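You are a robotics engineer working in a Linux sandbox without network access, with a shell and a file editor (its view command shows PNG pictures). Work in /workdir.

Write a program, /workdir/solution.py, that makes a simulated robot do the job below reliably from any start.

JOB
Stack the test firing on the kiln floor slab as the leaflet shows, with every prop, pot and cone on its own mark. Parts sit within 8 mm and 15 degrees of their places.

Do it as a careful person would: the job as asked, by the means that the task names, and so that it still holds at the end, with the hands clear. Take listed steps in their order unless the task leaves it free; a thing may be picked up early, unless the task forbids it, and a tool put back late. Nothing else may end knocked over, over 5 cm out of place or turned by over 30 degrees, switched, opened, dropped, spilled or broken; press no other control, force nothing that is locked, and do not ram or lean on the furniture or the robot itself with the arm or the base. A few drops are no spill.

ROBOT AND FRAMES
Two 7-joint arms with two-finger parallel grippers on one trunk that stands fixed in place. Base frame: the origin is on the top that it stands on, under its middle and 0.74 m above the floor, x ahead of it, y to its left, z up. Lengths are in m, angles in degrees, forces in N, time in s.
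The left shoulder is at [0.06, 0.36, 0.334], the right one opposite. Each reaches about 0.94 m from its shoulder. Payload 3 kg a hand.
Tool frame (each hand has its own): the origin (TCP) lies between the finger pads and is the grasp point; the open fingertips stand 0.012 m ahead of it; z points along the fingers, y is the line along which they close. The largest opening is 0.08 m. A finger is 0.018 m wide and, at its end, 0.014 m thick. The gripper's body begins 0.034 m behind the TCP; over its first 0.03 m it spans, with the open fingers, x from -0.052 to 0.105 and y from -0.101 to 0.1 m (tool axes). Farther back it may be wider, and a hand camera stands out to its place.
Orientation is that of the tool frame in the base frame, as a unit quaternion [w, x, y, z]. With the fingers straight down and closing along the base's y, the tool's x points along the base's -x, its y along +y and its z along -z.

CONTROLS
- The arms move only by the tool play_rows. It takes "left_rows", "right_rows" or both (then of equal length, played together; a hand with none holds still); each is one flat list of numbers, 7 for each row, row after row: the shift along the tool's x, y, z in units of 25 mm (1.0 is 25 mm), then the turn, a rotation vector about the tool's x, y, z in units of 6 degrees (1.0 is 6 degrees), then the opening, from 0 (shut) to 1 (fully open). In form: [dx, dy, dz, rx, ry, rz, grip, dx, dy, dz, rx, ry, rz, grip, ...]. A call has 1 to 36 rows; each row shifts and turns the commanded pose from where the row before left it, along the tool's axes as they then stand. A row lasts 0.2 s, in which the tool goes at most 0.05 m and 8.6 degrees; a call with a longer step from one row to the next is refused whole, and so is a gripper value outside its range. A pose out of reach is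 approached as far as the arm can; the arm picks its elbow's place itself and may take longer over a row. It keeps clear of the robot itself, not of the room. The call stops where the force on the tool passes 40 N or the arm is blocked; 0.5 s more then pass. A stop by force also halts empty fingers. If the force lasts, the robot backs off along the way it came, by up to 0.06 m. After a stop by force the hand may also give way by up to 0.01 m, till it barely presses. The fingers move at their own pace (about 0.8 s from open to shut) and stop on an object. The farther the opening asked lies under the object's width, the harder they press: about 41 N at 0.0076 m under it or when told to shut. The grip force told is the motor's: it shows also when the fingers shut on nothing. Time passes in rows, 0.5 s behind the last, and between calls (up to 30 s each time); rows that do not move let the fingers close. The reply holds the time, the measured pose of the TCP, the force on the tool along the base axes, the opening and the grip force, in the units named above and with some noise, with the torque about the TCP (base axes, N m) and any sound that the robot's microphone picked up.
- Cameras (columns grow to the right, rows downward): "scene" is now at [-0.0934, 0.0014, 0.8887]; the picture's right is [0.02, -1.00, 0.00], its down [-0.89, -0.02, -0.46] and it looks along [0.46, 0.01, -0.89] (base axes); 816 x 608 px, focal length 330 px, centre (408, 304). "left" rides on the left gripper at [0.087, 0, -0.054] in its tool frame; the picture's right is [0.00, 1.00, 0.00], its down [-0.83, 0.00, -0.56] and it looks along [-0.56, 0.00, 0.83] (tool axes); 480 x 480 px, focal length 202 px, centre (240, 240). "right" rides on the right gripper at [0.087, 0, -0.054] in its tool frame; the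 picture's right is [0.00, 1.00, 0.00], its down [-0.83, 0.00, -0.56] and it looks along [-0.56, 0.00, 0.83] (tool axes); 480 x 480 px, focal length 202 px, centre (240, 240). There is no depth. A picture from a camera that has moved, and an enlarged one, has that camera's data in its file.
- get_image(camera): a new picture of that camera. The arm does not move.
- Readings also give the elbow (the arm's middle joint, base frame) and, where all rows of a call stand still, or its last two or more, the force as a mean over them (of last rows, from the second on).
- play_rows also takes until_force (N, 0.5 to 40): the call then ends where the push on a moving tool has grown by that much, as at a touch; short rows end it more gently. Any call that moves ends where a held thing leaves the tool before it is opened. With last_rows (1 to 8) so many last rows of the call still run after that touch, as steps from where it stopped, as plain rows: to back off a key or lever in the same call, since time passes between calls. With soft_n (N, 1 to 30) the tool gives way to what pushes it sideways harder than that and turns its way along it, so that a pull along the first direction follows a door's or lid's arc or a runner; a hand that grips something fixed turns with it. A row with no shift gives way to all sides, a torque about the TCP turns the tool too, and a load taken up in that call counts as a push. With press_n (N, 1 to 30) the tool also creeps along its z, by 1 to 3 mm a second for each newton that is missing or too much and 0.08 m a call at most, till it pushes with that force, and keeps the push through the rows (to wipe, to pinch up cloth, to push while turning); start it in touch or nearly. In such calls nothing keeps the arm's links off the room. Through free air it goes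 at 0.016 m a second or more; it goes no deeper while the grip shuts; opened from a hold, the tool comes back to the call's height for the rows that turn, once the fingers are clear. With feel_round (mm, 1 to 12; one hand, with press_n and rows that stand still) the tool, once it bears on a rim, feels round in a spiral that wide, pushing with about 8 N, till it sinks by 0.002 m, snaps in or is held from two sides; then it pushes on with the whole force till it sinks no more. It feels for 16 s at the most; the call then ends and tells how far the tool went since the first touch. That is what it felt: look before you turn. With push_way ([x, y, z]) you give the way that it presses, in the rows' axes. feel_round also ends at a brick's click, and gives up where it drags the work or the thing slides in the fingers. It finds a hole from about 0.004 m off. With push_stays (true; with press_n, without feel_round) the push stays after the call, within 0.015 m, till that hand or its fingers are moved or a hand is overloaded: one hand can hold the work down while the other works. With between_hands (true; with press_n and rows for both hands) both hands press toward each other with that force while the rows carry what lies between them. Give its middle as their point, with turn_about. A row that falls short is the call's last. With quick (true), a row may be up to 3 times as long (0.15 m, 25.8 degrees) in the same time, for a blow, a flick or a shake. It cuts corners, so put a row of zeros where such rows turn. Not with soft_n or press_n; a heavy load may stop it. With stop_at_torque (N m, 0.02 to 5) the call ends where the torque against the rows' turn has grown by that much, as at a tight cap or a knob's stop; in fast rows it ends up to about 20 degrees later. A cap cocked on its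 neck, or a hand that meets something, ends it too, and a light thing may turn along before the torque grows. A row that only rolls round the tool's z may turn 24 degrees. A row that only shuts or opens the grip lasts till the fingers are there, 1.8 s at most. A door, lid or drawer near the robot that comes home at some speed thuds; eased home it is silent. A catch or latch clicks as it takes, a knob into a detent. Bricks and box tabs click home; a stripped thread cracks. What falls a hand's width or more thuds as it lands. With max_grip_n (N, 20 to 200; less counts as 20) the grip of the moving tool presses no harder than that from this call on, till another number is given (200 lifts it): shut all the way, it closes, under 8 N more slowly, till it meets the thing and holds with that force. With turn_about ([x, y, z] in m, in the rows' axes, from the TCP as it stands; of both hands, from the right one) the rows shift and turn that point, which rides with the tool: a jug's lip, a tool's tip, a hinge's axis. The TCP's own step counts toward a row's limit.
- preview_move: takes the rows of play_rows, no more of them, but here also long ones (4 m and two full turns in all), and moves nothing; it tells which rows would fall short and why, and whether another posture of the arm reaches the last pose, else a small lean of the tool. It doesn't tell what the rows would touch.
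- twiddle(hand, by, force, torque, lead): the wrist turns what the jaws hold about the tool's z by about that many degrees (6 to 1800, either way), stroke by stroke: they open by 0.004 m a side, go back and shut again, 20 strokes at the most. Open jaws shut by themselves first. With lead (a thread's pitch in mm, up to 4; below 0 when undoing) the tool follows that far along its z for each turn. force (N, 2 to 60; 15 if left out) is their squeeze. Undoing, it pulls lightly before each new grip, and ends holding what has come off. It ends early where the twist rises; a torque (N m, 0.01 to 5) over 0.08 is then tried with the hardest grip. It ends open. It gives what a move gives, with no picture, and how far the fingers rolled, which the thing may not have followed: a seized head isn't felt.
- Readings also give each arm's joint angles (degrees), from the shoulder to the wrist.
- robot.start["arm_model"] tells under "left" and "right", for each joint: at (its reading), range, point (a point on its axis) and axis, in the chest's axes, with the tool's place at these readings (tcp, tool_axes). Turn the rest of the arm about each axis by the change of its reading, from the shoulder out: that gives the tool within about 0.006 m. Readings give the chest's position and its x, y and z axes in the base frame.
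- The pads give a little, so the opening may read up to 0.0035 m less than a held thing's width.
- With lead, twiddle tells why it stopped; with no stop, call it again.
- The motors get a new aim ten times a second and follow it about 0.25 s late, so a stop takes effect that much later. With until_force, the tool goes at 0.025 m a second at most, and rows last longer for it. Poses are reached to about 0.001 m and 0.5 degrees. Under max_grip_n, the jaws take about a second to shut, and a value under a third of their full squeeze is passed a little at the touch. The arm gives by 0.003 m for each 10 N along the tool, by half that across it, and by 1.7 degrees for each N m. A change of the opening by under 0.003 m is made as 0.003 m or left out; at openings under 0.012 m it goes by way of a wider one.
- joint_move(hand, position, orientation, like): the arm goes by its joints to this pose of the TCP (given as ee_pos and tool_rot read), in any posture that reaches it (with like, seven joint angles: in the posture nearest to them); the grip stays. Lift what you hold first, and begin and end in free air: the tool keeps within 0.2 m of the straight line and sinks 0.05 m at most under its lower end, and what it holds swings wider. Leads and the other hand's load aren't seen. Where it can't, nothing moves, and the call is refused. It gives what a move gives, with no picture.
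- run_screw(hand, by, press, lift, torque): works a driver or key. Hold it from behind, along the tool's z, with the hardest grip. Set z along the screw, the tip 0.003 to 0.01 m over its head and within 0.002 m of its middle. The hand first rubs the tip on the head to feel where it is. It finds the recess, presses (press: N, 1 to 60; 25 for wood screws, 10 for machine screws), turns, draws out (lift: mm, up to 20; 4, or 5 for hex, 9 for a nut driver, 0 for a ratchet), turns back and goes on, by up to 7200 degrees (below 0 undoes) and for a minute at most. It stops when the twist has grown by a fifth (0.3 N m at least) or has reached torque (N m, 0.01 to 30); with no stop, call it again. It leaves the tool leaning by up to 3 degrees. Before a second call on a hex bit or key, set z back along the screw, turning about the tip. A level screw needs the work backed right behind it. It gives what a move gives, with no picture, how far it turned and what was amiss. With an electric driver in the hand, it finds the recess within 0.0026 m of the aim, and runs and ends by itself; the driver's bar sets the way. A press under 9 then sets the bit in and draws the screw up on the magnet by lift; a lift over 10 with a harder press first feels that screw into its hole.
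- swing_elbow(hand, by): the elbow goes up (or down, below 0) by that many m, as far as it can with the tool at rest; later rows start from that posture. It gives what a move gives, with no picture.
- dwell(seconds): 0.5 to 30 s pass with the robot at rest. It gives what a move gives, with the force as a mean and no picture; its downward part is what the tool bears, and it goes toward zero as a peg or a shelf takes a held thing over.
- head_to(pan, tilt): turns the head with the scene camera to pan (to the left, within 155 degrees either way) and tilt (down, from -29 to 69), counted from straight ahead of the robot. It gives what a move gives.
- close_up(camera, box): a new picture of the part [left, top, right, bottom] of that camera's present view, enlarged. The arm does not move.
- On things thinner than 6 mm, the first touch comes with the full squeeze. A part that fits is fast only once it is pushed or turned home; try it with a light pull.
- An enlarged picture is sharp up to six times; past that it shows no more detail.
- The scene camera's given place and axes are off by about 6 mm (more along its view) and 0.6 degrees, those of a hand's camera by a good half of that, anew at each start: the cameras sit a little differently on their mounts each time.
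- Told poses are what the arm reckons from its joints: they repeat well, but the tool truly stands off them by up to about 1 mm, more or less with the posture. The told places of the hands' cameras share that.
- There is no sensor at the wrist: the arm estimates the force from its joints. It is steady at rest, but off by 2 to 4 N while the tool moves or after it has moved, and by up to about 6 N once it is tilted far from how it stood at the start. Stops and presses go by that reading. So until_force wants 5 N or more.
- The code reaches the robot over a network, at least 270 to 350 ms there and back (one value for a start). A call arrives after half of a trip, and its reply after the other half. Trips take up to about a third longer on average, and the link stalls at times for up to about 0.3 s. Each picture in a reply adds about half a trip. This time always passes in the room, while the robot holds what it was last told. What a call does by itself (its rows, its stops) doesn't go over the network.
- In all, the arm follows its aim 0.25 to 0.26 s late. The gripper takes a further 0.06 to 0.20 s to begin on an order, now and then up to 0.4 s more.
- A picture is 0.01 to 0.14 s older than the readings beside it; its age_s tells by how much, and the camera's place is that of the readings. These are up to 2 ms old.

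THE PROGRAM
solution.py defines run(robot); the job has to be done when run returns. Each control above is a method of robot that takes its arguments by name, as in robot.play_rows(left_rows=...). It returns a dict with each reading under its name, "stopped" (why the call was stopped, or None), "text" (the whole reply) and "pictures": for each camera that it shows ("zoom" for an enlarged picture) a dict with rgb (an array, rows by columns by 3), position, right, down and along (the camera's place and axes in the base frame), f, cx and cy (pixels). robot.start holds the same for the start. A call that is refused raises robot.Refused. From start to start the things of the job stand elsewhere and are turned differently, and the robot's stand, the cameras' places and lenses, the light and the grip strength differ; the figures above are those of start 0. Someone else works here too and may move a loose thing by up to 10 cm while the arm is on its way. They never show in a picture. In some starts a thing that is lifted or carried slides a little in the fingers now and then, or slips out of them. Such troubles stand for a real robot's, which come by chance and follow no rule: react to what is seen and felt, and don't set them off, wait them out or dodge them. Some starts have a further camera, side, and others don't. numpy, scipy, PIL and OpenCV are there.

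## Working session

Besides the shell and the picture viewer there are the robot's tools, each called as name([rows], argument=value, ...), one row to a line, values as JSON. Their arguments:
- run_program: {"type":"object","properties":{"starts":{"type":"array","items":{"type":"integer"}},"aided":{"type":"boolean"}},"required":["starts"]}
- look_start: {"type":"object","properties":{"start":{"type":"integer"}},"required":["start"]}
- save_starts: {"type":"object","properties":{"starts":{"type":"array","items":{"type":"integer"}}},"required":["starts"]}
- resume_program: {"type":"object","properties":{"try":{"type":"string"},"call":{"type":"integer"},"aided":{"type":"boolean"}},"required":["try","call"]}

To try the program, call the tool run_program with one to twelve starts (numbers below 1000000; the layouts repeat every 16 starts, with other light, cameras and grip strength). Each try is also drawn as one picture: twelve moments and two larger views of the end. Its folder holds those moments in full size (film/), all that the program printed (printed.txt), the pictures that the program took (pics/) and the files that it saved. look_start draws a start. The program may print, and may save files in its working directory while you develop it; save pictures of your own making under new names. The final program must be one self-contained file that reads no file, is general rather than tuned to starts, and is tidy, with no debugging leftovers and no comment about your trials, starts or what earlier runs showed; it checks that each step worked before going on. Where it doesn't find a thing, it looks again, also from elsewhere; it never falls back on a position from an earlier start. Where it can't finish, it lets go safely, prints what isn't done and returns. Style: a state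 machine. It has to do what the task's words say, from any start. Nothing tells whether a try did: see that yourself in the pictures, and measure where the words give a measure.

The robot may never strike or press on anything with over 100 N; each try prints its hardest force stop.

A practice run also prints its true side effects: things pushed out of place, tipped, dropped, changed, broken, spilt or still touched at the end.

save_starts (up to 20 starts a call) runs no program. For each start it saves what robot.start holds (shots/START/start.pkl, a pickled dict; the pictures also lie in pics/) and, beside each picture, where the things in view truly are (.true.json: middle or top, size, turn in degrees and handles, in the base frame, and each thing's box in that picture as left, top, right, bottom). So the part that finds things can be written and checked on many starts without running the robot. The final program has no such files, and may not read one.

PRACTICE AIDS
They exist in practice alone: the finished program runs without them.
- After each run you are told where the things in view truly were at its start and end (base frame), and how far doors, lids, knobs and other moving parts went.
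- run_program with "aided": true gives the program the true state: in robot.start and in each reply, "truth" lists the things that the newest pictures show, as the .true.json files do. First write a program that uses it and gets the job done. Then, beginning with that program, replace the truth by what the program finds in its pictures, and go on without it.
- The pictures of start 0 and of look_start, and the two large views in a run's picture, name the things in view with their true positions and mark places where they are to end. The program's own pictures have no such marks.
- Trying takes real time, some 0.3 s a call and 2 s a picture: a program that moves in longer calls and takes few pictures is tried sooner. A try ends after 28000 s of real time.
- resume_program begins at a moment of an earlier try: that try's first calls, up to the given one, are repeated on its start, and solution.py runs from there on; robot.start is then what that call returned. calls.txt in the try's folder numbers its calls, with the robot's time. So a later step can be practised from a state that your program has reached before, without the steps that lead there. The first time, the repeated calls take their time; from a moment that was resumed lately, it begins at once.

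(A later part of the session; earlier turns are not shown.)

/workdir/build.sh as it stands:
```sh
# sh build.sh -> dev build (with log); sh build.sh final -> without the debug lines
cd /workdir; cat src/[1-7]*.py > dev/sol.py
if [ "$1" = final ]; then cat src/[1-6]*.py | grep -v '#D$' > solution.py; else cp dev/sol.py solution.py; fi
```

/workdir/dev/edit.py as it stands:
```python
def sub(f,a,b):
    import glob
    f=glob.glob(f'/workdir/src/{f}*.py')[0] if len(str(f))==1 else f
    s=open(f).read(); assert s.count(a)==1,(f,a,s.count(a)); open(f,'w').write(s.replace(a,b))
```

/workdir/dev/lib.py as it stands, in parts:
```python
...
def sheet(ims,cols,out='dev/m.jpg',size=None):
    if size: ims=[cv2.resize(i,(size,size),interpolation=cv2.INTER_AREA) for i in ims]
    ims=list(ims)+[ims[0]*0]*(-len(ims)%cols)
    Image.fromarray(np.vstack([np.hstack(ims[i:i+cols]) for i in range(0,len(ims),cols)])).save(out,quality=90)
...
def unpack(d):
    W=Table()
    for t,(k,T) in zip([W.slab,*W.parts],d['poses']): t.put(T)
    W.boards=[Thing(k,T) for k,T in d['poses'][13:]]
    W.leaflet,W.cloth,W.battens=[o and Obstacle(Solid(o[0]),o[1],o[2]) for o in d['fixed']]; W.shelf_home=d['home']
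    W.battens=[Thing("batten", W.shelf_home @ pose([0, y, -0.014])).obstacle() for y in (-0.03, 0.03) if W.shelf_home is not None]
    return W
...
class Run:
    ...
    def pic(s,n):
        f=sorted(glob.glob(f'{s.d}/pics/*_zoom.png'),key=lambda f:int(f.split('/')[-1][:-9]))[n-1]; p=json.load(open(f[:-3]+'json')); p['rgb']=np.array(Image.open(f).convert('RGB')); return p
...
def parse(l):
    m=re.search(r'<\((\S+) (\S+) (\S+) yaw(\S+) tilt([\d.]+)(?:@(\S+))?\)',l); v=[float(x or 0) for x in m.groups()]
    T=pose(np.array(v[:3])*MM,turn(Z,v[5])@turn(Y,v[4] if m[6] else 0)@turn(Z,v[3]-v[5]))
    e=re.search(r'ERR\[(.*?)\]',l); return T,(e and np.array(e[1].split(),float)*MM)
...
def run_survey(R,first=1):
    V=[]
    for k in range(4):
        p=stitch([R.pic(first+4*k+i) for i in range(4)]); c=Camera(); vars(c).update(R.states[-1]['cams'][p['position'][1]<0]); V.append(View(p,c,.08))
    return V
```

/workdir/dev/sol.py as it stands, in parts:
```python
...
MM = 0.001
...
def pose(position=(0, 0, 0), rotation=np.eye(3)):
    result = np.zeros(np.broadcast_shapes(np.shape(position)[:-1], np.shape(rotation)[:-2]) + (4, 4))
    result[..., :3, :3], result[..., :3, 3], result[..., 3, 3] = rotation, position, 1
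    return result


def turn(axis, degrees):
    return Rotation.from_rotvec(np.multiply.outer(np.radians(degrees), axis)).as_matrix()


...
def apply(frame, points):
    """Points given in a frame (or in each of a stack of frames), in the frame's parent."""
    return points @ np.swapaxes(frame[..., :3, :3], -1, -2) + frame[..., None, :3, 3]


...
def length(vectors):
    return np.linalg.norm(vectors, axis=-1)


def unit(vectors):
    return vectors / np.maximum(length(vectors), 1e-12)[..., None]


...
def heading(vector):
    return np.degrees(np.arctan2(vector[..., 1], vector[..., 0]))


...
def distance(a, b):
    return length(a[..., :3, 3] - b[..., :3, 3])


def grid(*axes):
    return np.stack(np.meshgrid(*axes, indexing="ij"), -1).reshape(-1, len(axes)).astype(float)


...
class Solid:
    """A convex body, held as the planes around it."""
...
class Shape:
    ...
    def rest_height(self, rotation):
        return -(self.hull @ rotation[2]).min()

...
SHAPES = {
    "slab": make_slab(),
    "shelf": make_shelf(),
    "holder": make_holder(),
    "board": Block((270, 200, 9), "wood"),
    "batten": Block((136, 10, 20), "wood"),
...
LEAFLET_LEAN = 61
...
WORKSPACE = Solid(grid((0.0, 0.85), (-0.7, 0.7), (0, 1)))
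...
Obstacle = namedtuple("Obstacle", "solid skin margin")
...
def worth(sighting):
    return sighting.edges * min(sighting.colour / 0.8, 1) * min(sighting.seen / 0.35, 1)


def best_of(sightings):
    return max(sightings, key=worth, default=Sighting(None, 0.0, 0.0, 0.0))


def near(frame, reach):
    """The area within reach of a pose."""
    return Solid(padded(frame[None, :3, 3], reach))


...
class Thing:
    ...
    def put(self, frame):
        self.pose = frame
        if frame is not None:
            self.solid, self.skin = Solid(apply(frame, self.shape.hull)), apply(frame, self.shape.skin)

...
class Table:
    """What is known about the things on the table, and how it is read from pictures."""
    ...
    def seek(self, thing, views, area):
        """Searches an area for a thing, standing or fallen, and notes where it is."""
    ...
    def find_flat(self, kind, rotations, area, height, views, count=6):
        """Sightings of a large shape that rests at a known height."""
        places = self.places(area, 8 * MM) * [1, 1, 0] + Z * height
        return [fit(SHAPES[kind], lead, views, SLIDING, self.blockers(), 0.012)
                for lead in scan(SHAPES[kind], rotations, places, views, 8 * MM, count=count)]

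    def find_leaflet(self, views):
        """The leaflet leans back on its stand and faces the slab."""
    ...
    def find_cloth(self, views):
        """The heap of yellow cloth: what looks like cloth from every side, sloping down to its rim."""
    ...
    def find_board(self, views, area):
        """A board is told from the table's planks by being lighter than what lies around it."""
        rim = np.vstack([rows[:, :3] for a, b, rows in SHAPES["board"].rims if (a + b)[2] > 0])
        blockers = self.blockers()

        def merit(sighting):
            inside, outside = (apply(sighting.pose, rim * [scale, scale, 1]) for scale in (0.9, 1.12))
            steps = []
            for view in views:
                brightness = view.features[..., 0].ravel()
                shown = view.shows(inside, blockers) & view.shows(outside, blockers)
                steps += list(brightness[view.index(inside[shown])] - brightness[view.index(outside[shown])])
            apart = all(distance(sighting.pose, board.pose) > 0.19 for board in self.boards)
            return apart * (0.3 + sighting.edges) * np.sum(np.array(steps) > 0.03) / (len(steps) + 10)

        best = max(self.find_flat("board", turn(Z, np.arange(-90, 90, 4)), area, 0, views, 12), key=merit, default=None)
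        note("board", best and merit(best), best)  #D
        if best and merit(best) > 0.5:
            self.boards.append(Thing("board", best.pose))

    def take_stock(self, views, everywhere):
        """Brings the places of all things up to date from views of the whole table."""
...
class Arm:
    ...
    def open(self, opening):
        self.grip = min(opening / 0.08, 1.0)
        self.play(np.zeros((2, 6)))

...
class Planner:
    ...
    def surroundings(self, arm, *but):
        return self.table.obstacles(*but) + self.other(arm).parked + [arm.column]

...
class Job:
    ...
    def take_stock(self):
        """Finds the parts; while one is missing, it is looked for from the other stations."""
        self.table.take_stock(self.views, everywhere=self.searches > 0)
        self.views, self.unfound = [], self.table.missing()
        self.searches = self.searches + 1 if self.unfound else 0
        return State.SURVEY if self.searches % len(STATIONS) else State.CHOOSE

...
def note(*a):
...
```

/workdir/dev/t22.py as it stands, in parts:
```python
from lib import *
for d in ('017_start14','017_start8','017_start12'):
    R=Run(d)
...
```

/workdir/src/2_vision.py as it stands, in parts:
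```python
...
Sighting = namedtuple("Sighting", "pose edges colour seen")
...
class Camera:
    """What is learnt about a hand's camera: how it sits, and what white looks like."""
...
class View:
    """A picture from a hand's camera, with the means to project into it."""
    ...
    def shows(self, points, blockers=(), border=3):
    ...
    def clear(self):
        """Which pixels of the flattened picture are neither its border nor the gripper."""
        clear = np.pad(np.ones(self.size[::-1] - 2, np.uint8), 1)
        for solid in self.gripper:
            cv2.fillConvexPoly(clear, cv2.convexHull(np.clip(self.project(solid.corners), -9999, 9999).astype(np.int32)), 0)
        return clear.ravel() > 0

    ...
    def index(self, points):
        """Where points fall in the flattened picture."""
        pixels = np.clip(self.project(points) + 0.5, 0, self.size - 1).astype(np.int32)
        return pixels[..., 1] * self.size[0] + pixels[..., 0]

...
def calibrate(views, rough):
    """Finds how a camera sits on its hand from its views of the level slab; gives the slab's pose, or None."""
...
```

```bash
cd /workdir && cat > dev/t30.py <<'EOF'
from lib import *
mode=sys.argv[1]; rng=np.random.default_rng(0)
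def spoil(p):
    r=p['rgb'].astype(np.float32)
    if mode=='bright':
        r=r*[1.04,1,.96]; g=1.
        for _ in range(6): g*=178/np.clip(r*g,0,255).mean()
        r=r*g
    if mode=='dark': r=cv2.GaussianBlur(r*75/r.mean(),(0,0),.8)+cv2.GaussianBlur(rng.normal(0,5,r.shape).astype(np.float32),(0,0),.6)
    return {**p,'rgb':np.clip(r,0,255).round().astype(np.uint8)}
for d in sys.argv[2:]:
    R=Run(d); pic=R.pic; R.pic=lambda n:spoil(pic(n))
    ref=unpack([s for s in R.states if s['state']=='CHOOSE'][0])
    V=run_survey(R); t=time.time()
    cams={}
    for v in V: v.camera.white=np.ones(3,np.float32)
    V0=[View(v.picture,Camera(),.08) for v in V]
    W=Table(); ok=W.seek(W.slab,V0,WORKSPACE) and W.find_leaflet(V0)
    if not ok: print(d,'no slab/leaflet',W.slab.pose is not None); continue
    out=[]
    for k,h in enumerate(('left','right')):
        c=Camera(); c.offset=R.states[-1]['cams'][k]['offset']; cams[k]=c
        mine=[View(v.picture,c,.08) for v in V if (v.eye[1]<0)==k]
        T=calibrate([View(R.pic(17+3*k+i),c,.08) for i in range(3)]+mine,W.slab.pose)
        if T is None: out.append('CALFAIL'); continue
        out.append(f'cal{distance(T,ref.slab.pose)/MM:.1f}'); W.slab.put(T)
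    V=[View(v.picture,cams[int(v.eye[1]<0)],.08) for v in V]
    W.find_leaflet(V); W.find_cloth(V); W.take_stock(V,False)
    for th in W.parts:
        e=min(distance(th.pose,o.pose) for o in ref.parts if o.kind==th.kind and o.pose is not None) if th.pose is not None else None
        if e is None or e>.004: out.append(f'{th.kind}:{e and round(e/MM)}')
    vol=lambda o: o and round(o.solid.hull.volume*1e6)
    print(mode,d,*out,'boards',[round(min(distance(b.pose,o.pose) for o in ref.boards)/MM) for b in W.boards],'leaf',round(length(W.leaflet.skin-ref.leaflet.skin).max()/MM),'cloth',vol(W.cloth),vol(ref.cloth),f'{time.time()-t:.0f}s',flush=True)
EOF
L=$(ls runs | grep '^01[89]'; echo 014_start14 014_start15); export OMP_NUM_THREADS=1 OPENBLAS_NUM_THREADS=1; python3 dev/t30.py bright $L > dev/o1.txt 2>&1 & python3 dev/t30.py dark $L > dev/o2.txt 2>&1; wait; cat dev/o1.txt dev/o2.txt
```

```text
Still running in the background as job /tmp/bash_jobs.1000/c7ea02c7e228 (pid 13151).
```

```bash
cd /workdir && cat dev/o1.txt dev/o2.txt
```

```text
bright 018_start2000 cal1.1 cal0.2 prop:None prop:None prop:None boards [0, 0] leaf 11 cloth None 1554 57s
bright 018_start2004 cal0.8 cal0.3 green:None yellow:8 teal:11 pink:11 white:469 prop:10 prop:11 prop:None boards [37] leaf 0 cloth 195 1393 61s
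bright 018_start2006 cal0.8 cal0.1 holder:4 green:10 teal:10 pink:11 white:10 prop:None prop:None prop:None boards [45] leaf 2 cloth 193 1410 82s
bright 018_start2007 cal0.5 cal0.1 prop:None prop:None prop:None boards [0] leaf 0 cloth 103 1374 65s
018_start2009 no slab/leaflet True
bright 018_start2010 cal1.9 cal0.1 blue:10 green:10 red:None teal:10 pink:10 white:562 prop:None prop:None prop:None boards [] leaf 0 cloth None 1610 54s
bright 018_start2013 cal2.1 cal0.3 holder:10 yellow:None teal:11 pink:11 white:10 prop:158 prop:None prop:None boards [56] leaf 6 cloth 484 1283 61s
bright 019_start3009 cal0.7 cal0.2 prop:None prop:None prop:None boards [1] leaf 3 cloth 502 1375 60s
bright 019_start3010 cal0.9 cal0.0 prop:12 boards [40, 0] leaf 0 cloth 468 1394 39s
bright 019_start3011 cal0.8 cal0.2 prop:12 prop:None prop:None boards [52, 0] leaf 0 cloth 502 1399 58s
bright 019_start3013 cal0.8 cal0.3 teal:9 pink:11 prop:None boards [0, 37] leaf 0 cloth 440 1415 60s
019_start3016 no slab/leaflet True
019_start3019 no slab/leaflet True
bright 019_start3020 cal0.3 cal0.1 prop:610 prop:183 boards [56, 0] leaf 0 cloth 536 1439 54s
Traceback (most recent call last):
  File "/workdir/dev/t30.py", line 13, in <module>
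    ref=unpack([s for s in R.states if s['state']=='CHOOSE'][0])
               ~~~~~~~~~~~~~~~~~~~~~~~~~~~~~~~~~~~~~~~~~~~~~^^^
IndexError: list index out of range
dark 018_start2000 cal1.1 cal0.2 boards [3, 0] leaf 15 cloth 1555 1554 52s
018_start2004 no slab/leaflet True
dark 018_start2006 cal0.8 cal0.1 prop:None boards [0, 0] leaf 2 cloth 1405 1410 56s
dark 018_start2007 cal0.5 cal0.1 boards [0, 0] leaf 0 cloth 1410 1374 48s
dark 018_start2009 cal1.5 cal0.2 boards [0, 0] leaf 2 cloth 1438 1397 47s
dark 018_start2010 cal1.9 cal0.1 white:562 boards [0, 0] leaf 0 cloth 1607 1610 49s
dark 018_start2013 cal2.1 cal0.3 boards [1, 0] leaf 6 cloth 1292 1283 57s
dark 019_start3009 cal0.7 cal0.2 white:551 boards [0, 1] leaf 3 cloth 1370 1375 48s
dark 019_start3010 cal0.9 cal0.0 boards [0, 0] leaf 1 cloth 1411 1394 45s
dark 019_start3011 cal0.8 cal0.1 boards [0, 0] leaf 3 cloth 1419 1399 46s
dark 019_start3013 cal0.8 cal0.3 boards [0, 0] leaf 87 cloth 1412 1415 47s
dark 019_start3016 cal0.4 cal0.6 boards [0, 0] leaf 0 cloth 1404 1405 58s
019_start3019 no slab/leaflet True
dark 019_start3020 cal0.3 cal0.1 boards [0, 0] leaf 2 cloth 1430 1439 40s
Traceback (most recent call last):
  File "/workdir/dev/t30.py", line 13, in <module>
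    ref=unpack([s for s in R.states if s['state']=='CHOOSE'][0])
               ~~~~~~~~~~~~~~~~~~~~~~~~~~~~~~~~~~~~~~~~~~~~~^^^
IndexError: list index out of range
```

```bash
cd /workdir; for f in runs/01[4-9]*/log.txt; do echo -n "$(echo $f | cut -c7-8,15- | cut -d/ -f1): "; grep leaflet $f | grep -v SETB | sed 's/.* e\([0-9.]*\) c\([0-9.]*\) s\([0-9.]*\)>/\1,\2,\3/' | tr '\n' ' '; echo; done | awk 'NF>1' | sort -k2 | head -14; cat > dev/t31.py <<'EOF'
from lib import *
for d in sorted(glob.glob('runs/01[89]*'))+['runs/014_start15']:
    R=Run(d[5:]); P=[R.pic(n) for n in range(1,23)]
    for s in (1,-1):
        Q=[p['rgb'] for p in P[:16] if p['position'][1]*s>0]
        print(d[9:],s,' '.join(f'{q.mean():.0f}' for q in Q),'clip %.2f'%np.mean([(q.max(2)>252).mean() for q in Q]),end='  |  ')
    print()
R=Run('019_start3019'); V=run_survey(R); sheet([np.clip(v.picture['rgb'],0,255).astype(np.uint8) for v in V],4,size=400)
EOF
python3 dev/t31.py
```

```text
193019: 0.32,0.95,0.48 0.70,1.00,0.47 
1529: 0.37,0.92,0.37 0.73,1.00,0.37 
193011: 0.37,0.97,0.35 0.68,1.00,0.35 
182004: 0.38,0.97,0.36 0.90,1.00,0.37 
1611: 0.40,0.91,0.47 0.78,1.00,0.46 
155: 0.41,0.98,0.37 0.78,1.00,0.38 
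182000: 0.42,0.97,0.41 0.43,1.00,0.41 
145: 0.42,0.98,0.37 
1627: 0.43,0.71,0.46 0.71,1.00,0.47 
176: 0.44,0.91,0.37 0.74,1.00,0.37 
1411: 0.44,0.92,0.48 0.81,1.00,0.46 
148: 0.44,1.00,0.36 0.82,1.00,0.36 
1415: 0.45,0.69,0.35 0.88,1.00,0.36 
193013: 0.49,0.84,0.37 0.39,0.86,0.30 
start2000 1 143 134 98 115 121 93 118 91 clip 0.00  |  start2000 -1 101 144 77 114 76 85 77 87 clip 0.00  |  
start2004 1 157 147 158 150 159 114 132 90 clip 0.04  |  start2004 -1 145 139 149 133 93 143 80 142 clip 0.00  |  
start2006 1 138 128 135 118 124 100 131 87 clip 0.00  |  start2006 -1 164 151 152 139 105 167 83 130 clip 0.04  |  
start2007 1 170 141 160 128 162 94 129 91 clip 0.05  |  start2007 -1 149 140 134 137 113 150 84 141 clip 0.00  |  
start2009 1 153 160 140 132 155 113 127 97 clip 0.02  |  start2009 -1 131 151 129 127 93 120 73 139 clip 0.01  |  
start2010 1 158 137 127 100 130 99 102 80 clip 0.00  |  start2010 -1 140 141 127 123 93 141 82 125 clip 0.00  |  
start2013 1 183 166 169 155 174 127 150 116 clip 0.09  |  start2013 -1 150 141 141 129 114 130 81 143 clip 0.00  |  
start3009 1 156 133 136 131 143 93 114 84 clip 0.00  |  start3009 -1 131 155 140 120 101 133 84 126 clip 0.00  |  
start3010 1 168 157 151 137 156 112 141 97 clip 0.02  |  start3010 -1 126 133 133 137 89 117 70 120 clip 0.00  |  
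start3011 1 147 138 134 126 149 91 119 83 clip 0.00  |  start3011 -1 133 139 130 127 94 129 71 125 clip 0.00  |  
start3013 1 162 133 134 135 135 92 122 86 clip 0.00  |  start3013 -1 147 143 145 135 99 129 79 133 clip 0.00  |  
start3016 1 167 145 138 149 144 93 142 92 clip 0.00  |  start3016 -1 171 170 149 159 113 154 82 166 clip 0.08  |  
start3019 1 204 209 190 180 207 168 170 150 clip 0.30  |  start3019 -1 125 133 101 125 82 121 81 116 clip 0.00  |  
start3020 1 146 133 135 119 133 93 117 82 clip 0.00  |  start3020 -1 119 132 130 121 94 125 69 126 clip 0.00  |  
start15 1 175 178 147 142 150 112 156 100 clip 0.08  |  start15 -1 177 161 148 141 116 154 93 152 clip 0.12  |  
```

View /workdir/dev/m.jpg

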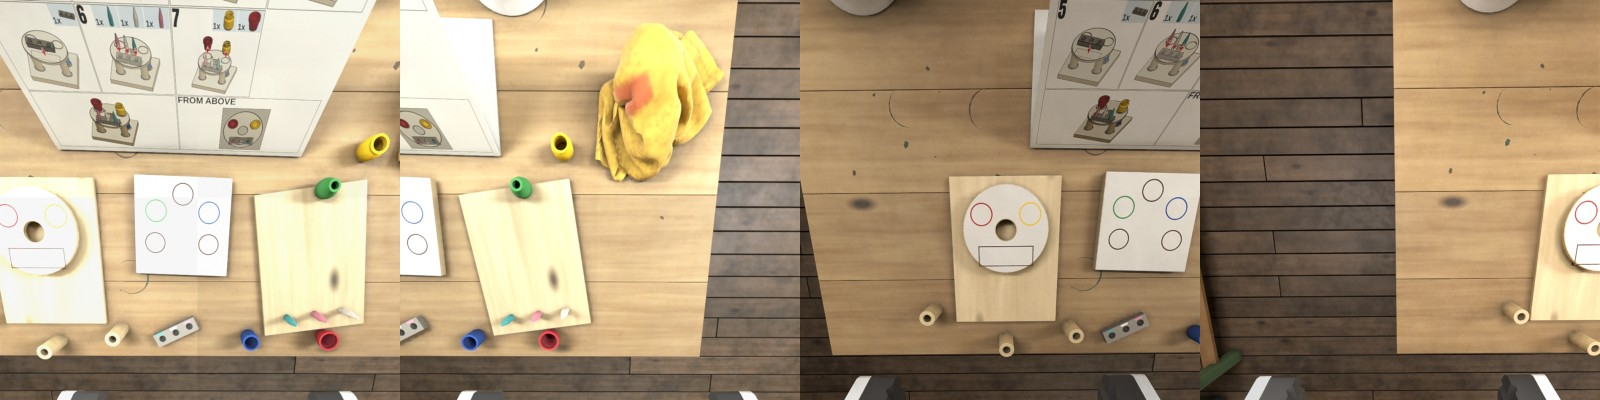

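```bash
cd /workdir && cat > dev/t32.py <<'EOF'
from lib import *
TR={}
for s in range(4000,4016):
    for t in json.load(open(f'shots/{s}/pics/000_scene.true.json'))['things']:
        if 'leaflet' in t['name']: TR[s%16]=pose(t['centre'],turn(Z,t['yaw']-90))@pose([.0245,0,0])
print(sorted(TR))
pickle.dump(TR,open('dev/leaf.pkl','wb'))
rows=[]
for f in sorted(glob.glob('runs/01[4-9]*/log.txt')):
    s=int(f.split('start')[1].split('/')[0])
    L=[l for l in open(f) if l.split()[3]=='leaflet' and '<(' in l]
    rows.append((s%16,f[6:8]+'_'+str(s),[(parse(l)[0],re.search(r' e([\d.]+)',l)[1]) for l in L]))
import itertools
for k,g in itertools.groupby(sorted(rows,key=lambda r:r[0]),lambda r:r[0]):
    print('L',k,fmt(TR.get(k)),end=': ')
    for _,n,P in g: print(n,*[f'[{T[0,3]/MM:.0f} {T[1,3]/MM:.0f} {heading(T[:3,2]):.0f} e{e}]' for T,e in P],end='; ')
    print()
EOF
python3 dev/t32.py | cut -c1-330
```

```text
[0, 1, 5, 7, 8, 11, 14]
L 0 (213.3 207.7 133.0 yaw-45 tilt0.0): 18_2000 [211 207 -46 e0.42] [209 214 -47 e0.43]; 
L 1 (253.5 -1.7 133.0 yaw3 tilt0.0): 14_1 [250 -0 3 e0.50] [253 -2 3 e0.91]; 15_1 [250 0 3 e0.49] [251 -2 3 e0.77]; 19_3009 [248 -1 3 e0.66] [252 -2 3 e0.62]; 
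L 2 None: 14_2 [244 8 -1 e0.60] [250 5 -1 e0.75]; 15_2 [244 8 -1 e0.60] [250 5 -1 e0.72]; 17_18 [250 7 -1 e0.50] [251 6 -1 e0.78]; 19_3010 [250 2 -1 e0.53] [251 5 -1 e0.82]; 
L 3 None: 16_3 [246 1 1 e0.56] [248 -1 0 e0.62]; 16_35 [245 -3 0 e0.52] [247 -0 0 e0.76]; 16_51 [246 0 1 e0.51] [248 -1 0 e0.68]; 17_51 [246 0 1 e0.51] [248 -1 0 e0.69]; 19_3011 [245 2 0 e0.37] [248 0 1 e0.68]; 
L 4 None: 18_2004 [252 -0 2 e0.38] [258 0 1 e0.90]; 
L 5 (261.5 -19.0 133.0 yaw0 tilt0.0): 14_5 [262 -22 0 e0.42]; 15_5 [261 -22 0 e0.41] [260 -19 0 e0.78]; 19_3013 [257 -17 0 e0.49] [175 -10 0 e0.39]; 
L 6 None: 14_6 [157 -29 5 e0.50] [243 -18 6 e0.46]; 17_6 [245 -20 4 e0.44] [246 -18 5 e0.74]; 18_2006 [241 -11 5 e0.54] [246 -18 5 e0.73]; 
L 7 (247.5 22.6 133.0 yaw-1 tilt0.0): 14_7 [245 18 -2 e0.56] [247 22 -1 e0.87]; 15_23 [250 24 -1 e0.50] [246 22 -2 e0.79]; 18_2007 [249 21 -2 e0.49] [246 23 -2 e0.56]; 
L 8 (247.5 -18.1 133.0 yaw2 tilt0.0): 14_8 [245 -17 2 e0.44] [247 -18 2 e0.82]; 16_8 [157 -22 2 e0.50] [247 -18 2 e0.78]; 17_8 [158 -22 2 e0.50] [247 -18 2 e0.82]; 19_3016 [245 -19 2 e0.53] [246 -18 3 e0.69]; 
L 9 None: 18_2009 [252 29 -2 e0.55] [254 28 -2 e0.54]; 
L 10 None: 14_10 [196 50 -3 e0.51] [197 47 -3 e0.70]; 17_10 [188 44 -2 e0.49] [198 47 -3 e0.59]; 18_2010 [202 49 -4 e0.50] [198 48 -3 e0.72]; 
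L 11 (252.5 114.6 133.0 yaw-1 tilt0.0): 14_11 [248 121 -3 e0.44] [251 114 -1 e0.81]; 16_11 [248 121 -3 e0.40] [252 113 -1 e0.78]; 16_27 [248 110 -1 e0.43] [252 114 -1 e0.71]; 19_3019 [252 124 -2 e0.32] [252 114 -1 e0.70]; 
L 12 None: 14_12 [248 10 3 e0.60] [246 15 2 e0.75]; 15_12 [248 10 3 e0.67] [246 15 2 e0.70]; 16_12 [248 10 3 e0.70] [247 15 3 e0.92]; 17_12 [248 10 3 e0.70] [246 15 2 e0.70]; 19_3020 [245 20 3 e0.57] [248 16 3 e0.87]; 
L 13 None: 14_13 [252 -6 -6 e0.51] [254 -9 -6 e0.90]; 15_29 [253 -4 -7 e0.37] [254 -9 -6 e0.73]; 18_2013 [256 -7 -6 e0.50] [249 -8 -7 e0.50]; 
L 14 (254.5 1.4 133.0 yaw1 tilt0.0): 14_14 [249 7 2 e0.65] [254 1 1 e0.82]; 15_14 [248 6 2 e0.65] [254 1 1 e0.84]; 17_14 [248 7 2 e0.64] [254 1 1 e0.82]; 
L 15 None: 14_15 [240 13 -3 e0.45] [250 7 -3 e0.88]; 
```

```bash
cd /workdir && cat > dev/e1.py <<'EOF'
from edit import sub
sub(2,'''def likeness(shape''','''def prominence(block, frames, views, quality):
    """For each pose of a block, the share of its top's rim along which it has more of a quality than its surroundings."""
    rim = np.vstack([rows[1::3, :3] for a, b, rows in block.rims if (a + b)[2] > 0])
    outward = rim * [1, 1, 0] / block.half
    hits = tries = 0
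    for view, width in product(views, (5 * MM, 14 * MM)):
        inside, outside = (view.index(apply(frames, rim + side * width * outward)) for side in (-1, 1))
        features, shown = view.features.reshape(-1, 4), view.clear[inside] & view.clear[outside]
        hits += (shown & ((features[inside] - features[outside]) @ quality > 0.03)).sum(-1)
        tries += shown.sum(-1)
    return hits / (tries + 10)


def likeness(shape''')
sub(2,'''CAMERA_ON_TOOL =''','''# Qualities of a pixel, as weights of a view's features.
LIGHTNESS, GREYNESS = np.array([[1, 0, 0, 0], [-1, 0, 0, 1]], np.float32)
CAMERA_ON_TOOL =''')
sub(3,'''        """The leaflet leans back on its stand and faces the slab."""
        shape = SHAPES["leaflet"]
        rotations = turn(Z, heading(self.slab.pose[:3, 0]) + np.arange(-40, 41, 4)) @ turn(Y, LEAFLET_LEAN)
        known, self.leaflet = self.leaflet, None
        best = best_of(self.find_flat("leaflet", rotations, near(self.slab.pose @ pose(-0.22 * X), 0.15), 0, views))
        note("leaflet", best)  #D
        if worth(best) > 0.3:
            panel = apply(best.pose, shape.hull)
            stand = panel * [1, 1, 0] - 0.06 * unit(best.pose[:3, 2] * [1, 1, 0])
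            known = Obstacle(Solid(np.vstack([panel, stand])), apply(best.pose, shape.skin), 8 * MM)
        self.leaflet = known
        return known is not None
''','''        """The leaflet leans back on its stand and faces the slab. Its print is full of edges, so it is told by its silhouette."""
        shape, lean = SHAPES["leaflet"], turn(Y, LEAFLET_LEAN)
        best = self.slab.pose @ pose([-0.22, 0, shape.rest_height(lean) - self.slab.pose[2, 3]], lean)
        for reach, twist in ((0.16, 42), (0.02, 7)):
            choices = grid(*[np.linspace(-reach, reach, 21)] * 2, np.linspace(-twist, twist, 15))
            frames = pose(best[:3, 3] + choices * [1, 1, 0], turn(Z, choices[:, 2]) @ best[:3, :3])
            shares = prominence(shape, frames, views, GREYNESS)
            middle = np.median(choices[shares >= 0.98 * shares.max()], 0)
            best = pose(best[:3, 3] + middle * [1, 1, 0], turn(Z, middle[2]) @ best[:3, :3])
        note("leaflet", Sighting(best, prominence(shape, best, views, GREYNESS), 0, 0))  #D
        if prominence(shape, best, views, GREYNESS) > 0.5:
            panel = apply(best, shape.hull)
            stand = panel * [1, 1, 0] - 0.06 * unit(best[:3, 2] * [1, 1, 0])
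            self.leaflet = Obstacle(Solid(np.vstack([panel, stand])), apply(best, shape.skin), 8 * MM)
        return self.leaflet is not None
''')
EOF
python3 dev/e1.py; sh build.sh; cat >> dev/lib.py <<'EOF'
def spoiler(R,mode,sides=(1,-1)):
    rng=np.random.default_rng(0); pic=R.pic; gain={}
    P=[pic(n) for n in range(1,17)]
    for s in (1,-1):
        r=np.array([p['rgb'][::8,::8] for p in P if p['position'][1]*s>0],np.float32); g=1.
        for _ in range(8): g*=dict(bright=188,dark=85,none=1)[mode]/np.clip(r*g,0,255).mean()
        gain[s]=g
    def spoil(n,s=None):
        p=pic(n); s=s or ((1 if p['position'][1]>0 else -1) if n<=16 else 1 if n<=19 else -1)
        if mode=='none' or s not in sides: return p
        r=p['rgb'].astype(np.float32)*np.float32(gain[s])
        if mode=='dark': r=cv2.GaussianBlur(r,(0,0),.8)+cv2.GaussianBlur(rng.normal(0,5,r.shape).astype(np.float32),(0,0),.6)
        return {**p,'rgb':np.clip(r,0,255).round().astype(np.uint8)}
    R.pic=spoil
EOF
cat > dev/t33.py <<'EOF'
from lib import *
REF={0:(213,208,-45),1:(253,-2,3),2:(250,5,-1),3:(248,0,0),4:(258,0,1),5:(260,-19,0),6:(246,-18,5),7:(247,22,-1),8:(247,-18,2),9:(254,28,-2),10:(198,47,-3),11:(252,114,-1),12:(247,15,3),13:(254,-9,-6),14:(254,1,1),15:(250,7,-3)}
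got=[]; sol.note=lambda *a: got.append(a[1])
for d in [x for x in sorted(os.listdir('runs')) if x[:3] in('018','019')]+['017_start8','017_start14','017_start6','015_start29']:
    out=[]
    for mode in('none','bright','dark'):
        R=Run(d); spoiler(R,mode); V=run_survey(R); ref=unpack([s for s in R.states if s['state']=='CHOOSE'][0])
        for VV in ([View(v.picture,Camera(),.08) for v in V],V):
            W=Table(); W.slab.put(ref.slab.pose); t=time.time(); W.find_leaflet(VV); s=got[-1]; r=REF[int(d[9:])%16]
            out.append(f'[{s.pose[0,3]/MM-r[0]:.0f} {s.pose[1,3]/MM-r[1]:.0f} {heading(s.pose[:3,2])-r[2]:.0f} {s.edges:.2f}]')
    print(d,*out,f'{time.time()-t:.1f}s',flush=True)
EOF
OMP_NUM_THREADS=1 python3 dev/t33.py
```

```text
018_start2000 [-0 -3 -0 0.69] [1 -2 0 0.69] [-101 -100 -2 0.71] [-98 -97 -1 0.68] [-1 -4 -0 0.68] [3 -2 0 0.71] 0.7s
018_start2004 [-2 -5 0 0.62] [-1 0 0 0.87] [-3 -6 0 0.63] [-1 0 0 0.87] [1 -4 0 0.75] [0 0 0 0.87] 0.7s
018_start2006 [3 5 -0 0.72] [1 1 -0 0.84] [-1 3 -1 0.72] [1 -1 -0 0.85] [3 5 -0 0.72] [1 -0 -0 0.85] 0.7s
018_start2007 [3 3 -0 0.85] [-1 1 -0 0.85] [1 1 -0 0.84] [-1 1 -0 0.85] [3 3 -0 0.85] [-1 3 -0 0.86] 0.7s
018_start2009 [1 -2 0 0.84] [0 -0 1 0.85] [-3 -0 1 0.83] [-1 1 1 0.87] [0 -1 1 0.85] [-1 -0 0 0.84] 0.7s
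018_start2010 [6 3 1 0.82] [2 3 2 0.82] [6 -0 1 0.88] [-0 1 1 0.80] [6 3 1 0.82] [2 1 1 0.82] 0.6s
018_start2013 [4 1 1 0.83] [-0 3 -0 0.84] [4 -3 1 0.85] [-0 3 -0 0.84] [4 -1 1 0.83] [-0 1 -0 0.84] 0.6s
019_start3009 [-1 -1 -0 0.82] [0 0 -0 0.87] [-1 -2 -0 0.84] [-1 0 -0 0.87] [-1 0 -0 0.78] [-1 0 -0 0.87] 0.7s
019_start3010 [2 -3 0 0.83] [2 -1 0 0.85] [2 -1 0 0.83] [2 -1 0 0.85] [2 1 0 0.84] [2 -1 0 0.85] 0.6s
019_start3011 [-1 1 1 0.80] [-0 1 1 0.86] [-1 1 1 0.80] [-1 1 2 0.86] [-1 -0 1 0.81] [1 2 1 0.85] 0.6s
019_start3013 [-2 -1 -0 0.84] [1 -0 -0 0.86] [-3 -1 0 0.84] [1 -2 0 0.85] [-1 -0 0 0.83] [1 -0 -0 0.86] 0.6s
019_start3016 [-2 -3 0 0.83] [0 2 1 0.87] [-2 1 1 0.90] [-1 4 1 0.88] [-2 -2 1 0.85] [0 -0 1 0.86] 0.7s
019_start3019 [1 2 -0 0.73] [1 -3 0 0.78] [3 1 -1 0.71] [0 -1 0 0.78] [1 1 -1 0.73] [1 -3 -0 0.78] 0.7s
019_start3020 [-1 5 0 0.79] [1 2 0 0.85] [-1 2 -1 0.75] [1 1 0 0.85] [-1 6 0 0.78] [1 2 0 0.85] 0.6s
017_start8 [-2 -2 0 0.86] [0 -3 1 0.85] [-4 -1 1 0.86] [-2 -3 1 0.85] [-1 -3 0 0.86] [0 -2 1 0.85] 0.7s
017_start14 [-4 2 1 0.84] [0 -0 1 0.85] [-4 2 1 0.87] [0 -0 1 0.85] [-4 2 0 0.82] [0 -0 1 0.84] 0.6s
017_start6 [3 -1 -0 0.83] [1 -1 -0 0.84] [3 -3 -0 0.88] [2 0 -0 0.84] [2 0 -0 0.82] [1 0 -0 0.84] 0.7s
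015_start29 [4 3 1 0.87] [-0 0 1 0.85] [4 2 1 0.86] [-0 0 1 0.86] [4 2 1 0.85] [1 1 0 0.86] 0.7s
```

```bash
cd /workdir && cat > dev/e1.py <<'EOF'
from edit import sub
sub(2,'return hits / (tries + 10)','return hits / (tries + 25)')
sub(3,'''        rim = np.vstack([rows[:, :3] for a, b, rows in SHAPES["board"].rims if (a + b)[2] > 0])
        blockers = self.blockers()

        def merit(sighting):
            inside, outside = (apply(sighting.pose, rim * [scale, scale, 1]) for scale in (0.9, 1.12))
            steps = []
            for view in views:
                brightness = view.features[..., 0].ravel()
                shown = view.shows(inside, blockers) & view.shows(outside, blockers)
                steps += list(brightness[view.index(inside[shown])] - brightness[view.index(outside[shown])])
            apart = all(distance(sighting.pose, board.pose) > 0.19 for board in self.boards)
            return apart * (0.3 + sighting.edges) * np.sum(np.array(steps) > 0.03) / (len(steps) + 10)
''','''        def merit(sighting):
            apart = all(distance(sighting.pose, board.pose) > 0.19 for board in self.boards)
            return apart * (0.3 + sighting.edges) * prominence(SHAPES["board"], sighting.pose, views, LIGHTNESS)
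''')
EOF
python3 dev/e1.py; sh build.sh; python3 - <<'EOF'
import re
s=open('/workdir/dev/t30.py').read()
a=s.index('def spoil'); b=s.index('for d in sys.argv')
s=s[:a]+"sides=eval(sys.argv[2]); got=[]; sol.note=lambda *a: got.append(a)\n"+s[b:]
s=s.replace("sys.argv[2:]","sys.argv[3:]").replace("pic=R.pic; R.pic=lambda n:spoil(pic(n))","spoiler(R,mode,sides); got.clear()")
s=s.replace("'leaf',round(length(W.leaflet.skin-ref.leaflet.skin).max()/MM)","[round(float(a[1] or 0),2) for a in got if a[0]=='board'],'leaf',round(length(W.leaflet.skin-ref.leaflet.skin).max()/MM),[round(float(a[1].edges),2) for a in got if a[0]=='leaflet']")
open('/workdir/dev/t30.py','w').write(s)
EOF
L=$(ls runs | grep '^01[89]' | grep -v 3019; echo 017_start14); export OMP_NUM_THREADS=1 OPENBLAS_NUM_THREADS=1; (python3 dev/t30.py bright '(1,)' $L > dev/o1.txt 2>&1 & python3 dev/t30.py bright '(-1,)' $L > dev/o2.txt 2>&1; wait) ; cat dev/o1.txt dev/o2.txt
```

```text
Still running in the background as job /tmp/bash_jobs.1000/889c94772fd3 (pid 13642).
```

```bash
cd /workdir && cut -c12- dev/o1.txt dev/o2.txt; cat /tmp/bash_jobs.1000/889c94772fd3/stderr
```

```text
start2000 cal1.1 cal0.2 holder:10 green:None teal:11 pink:10 white:515 boards [0] [0.71, 0.29] leaf 18 [0.6, 0.61] cloth 236 1554 50s
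start2004 cal0.8 cal0.3 green:None yellow:10 teal:11 pink:None white:557 boards [0] [0.96, 0.33] leaf 1 [0.57, 0.76] cloth None 1393 45s
start2006 cal0.8 cal0.1 holder:13 green:10 red:None teal:9 pink:None white:549 boards [0] [0.94, 0.38] leaf 3 [0.63, 0.75] cloth None 1410 77s
start2007 cal0.5 cal0.1 holder:9 blue:None green:None red:None teal:11 pink:11 white:166 boards [0] [0.93, 0.4] leaf 3 [0.74, 0.74] cloth None 1374 51s
start2009 cal1.5 cal0.2 holder:None boards [0, 0] [0.86, 0.93] leaf 1 [0.73, 0.73] cloth None 1397 75s
start2010 cal1.9 cal0.1 blue:10 green:10 red:None teal:10 pink:10 white:563 boards [0] [0.89, 0.26] leaf 3 [0.76, 0.76] cloth None 1610 36s
start2013 cal2.1 cal0.3 holder:10 blue:None yellow:None teal:11 pink:None white:182 boards [1] [0.85, 0.4] leaf 7 [0.73, 0.74] cloth None 1283 36s
start3009 cal0.7 cal0.2 blue:None yellow:10 teal:11 pink:None white:533 boards [0] [0.9, 0.32] leaf 2 [0.69, 0.76] cloth None 1375 44s
start3010 cal0.9 cal0.0 boards [0, 0] [0.95, 0.92] leaf 3 [0.72, 0.75] cloth None 1394 39s
start3011 cal0.8 cal0.2 holder:8 red:None yellow:None teal:11 pink:10 white:519 boards [0] [0.88, 0.35] leaf 1 [0.7, 0.75] cloth None 1399 64s
start3013 cal0.8 cal0.3 holder:7 green:11 red:None teal:11 pink:None white:554 prop:None boards [0] [0.97, 0.38] leaf 87 [0.73, 0.75] cloth None 1415 65s
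start3016 cal0.4 cal0.6 boards [0, 5] [0.85, 0.63] leaf 3 [0.74, 0.77] cloth None 1405 47s
start3020 cal0.3 cal0.1 blue:None green:9 red:None yellow:None teal:11 pink:11 white:None boards [0] [0.93, 0.35] leaf 3 [0.68, 0.76] cloth None 1439 41s
start14 cal1.0 cal0.4 holder:None blue:10 green:None red:None yellow:None teal:11 pink:None white:797 prop:None boards [0] [0.91, 0.36] leaf 3 [0.75, 0.76] cloth None 1410 87s
start2000 cal1.1 cal0.2 prop:None prop:None prop:None boards [0] [0.45, 0.73] leaf 16 [0.6, 0.61] cloth 1549 1554 64s
start2004 cal0.8 cal0.3 prop:None boards [0] [0.41, 1.06] leaf 5 [0.66, 0.75] cloth 1379 1393 54s
start2006 cal0.8 cal0.1 prop:None prop:None prop:None boards [0] [0.4, 0.95] leaf 5 [0.64, 0.74] cloth 1373 1410 60s
start2007 cal0.5 cal0.1 prop:None prop:None prop:None boards [0] [0.36, 0.99] leaf 3 [0.74, 0.73] cloth 1374 1374 62s
start2009 cal1.5 cal0.2 prop:None prop:None boards [0, 0] [0.86, 0.93] leaf 4 [0.74, 0.74] cloth 1397 1397 55s
start2010 cal1.9 cal0.1 prop:None prop:None prop:None boards [0] [0.37, 0.87] leaf 8 [0.7, 0.72] cloth 1607 1610 46s
start2013 cal2.1 cal0.3 prop:159 prop:None boards [56, 1] [0.54, 0.82] leaf 7 [0.75, 0.74] cloth 1218 1283 46s
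start3009 cal0.7 cal0.2 prop:None boards [0, 1] [0.89, 0.92] leaf 1 [0.64, 0.76] cloth 1374 1375 52s
start3010 cal0.9 cal0.0 boards [0] [0.47, 0.91] leaf 2 [0.73, 0.74] cloth 1394 1394 42s
start3011 cal0.8 cal0.2 prop:None prop:None boards [0, 0] [0.87, 0.88] leaf 2 [0.7, 0.75] cloth 1420 1399 53s
start3013 cal0.8 cal0.3 boards [0, 0] [0.98, 0.98] leaf 88 [0.74, 0.74] cloth 1415 1415 45s
start3016 cal0.4 cal0.6 prop:None boards [0, 0] [0.84, 0.9] leaf 2 [0.77, 0.77] cloth 1405 1405 50s
start3020 cal0.3 cal0.1 prop:None prop:None boards [0, 0] [0.92, 1.0] leaf 4 [0.67, 0.74] cloth 1429 1439 47s
start14 cal1.0 cal0.4 prop:None boards [0] [0.34, 0.92] leaf 3 [0.73, 0.74] cloth 1410 1410 48s
```

```bash
cd /workdir && cat > dev/t31.py <<'EOF'
from lib import *
q=[2,10,30,50,70,85,95]
def tiles(R): return np.array([p['rgb'][::4,::4] for p in map(R.pic,range(1,17)) if p['position'][1]>0]).reshape(-1,3)
for d in('019_start3019','016_start11','016_start27'):
    t=tiles(Run(d)); print(d,np.percentile(t,q,axis=0).T.astype(int).tolist(),(t>252).mean(0))
R=Run('016_start11'); spoiler(R,'bright'); t=tiles(R); print('sim',np.percentile(t,q,axis=0).T.astype(int).tolist(),(t>252).mean(0))
ims=[]
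for R in (R,Run('019_start3019')):
    V=[v for v in run_survey(R) if v.eye[1]>0]; ims+=[np.clip(v.picture['rgb'],0,255).astype(np.uint8) for v in V]
sheet(ims,4,size=400)
W=unpack([s for s in R.states if s['state']=='CHOOSE'][0]); print('real cloth',W.cloth and W.cloth.solid.hull.volume*1e6)
EOF
python3 dev/t31.py
```

```text
019_start3019 [[81, 114, 196, 232, 253, 255, 255], [69, 99, 168, 204, 232, 254, 255], [54, 81, 127, 153, 194, 229, 254]] [0.3  0.17 0.06]
016_start11 [[57, 96, 153, 181, 200, 217, 243], [44, 81, 125, 151, 178, 194, 232], [32, 65, 93, 110, 148, 172, 220]] [0.01 0.   0.  ]
016_start27 [[40, 65, 118, 145, 158, 176, 194], [27, 51, 92, 114, 136, 153, 176], [17, 40, 66, 82, 109, 127, 165]] [0. 0. 0.]
sim [[77, 129, 206, 244, 255, 255, 255], [59, 109, 168, 203, 240, 255, 255], [43, 88, 125, 148, 199, 232, 255]] [0.43 0.23 0.07]
real cloth 391.47663551401916
```

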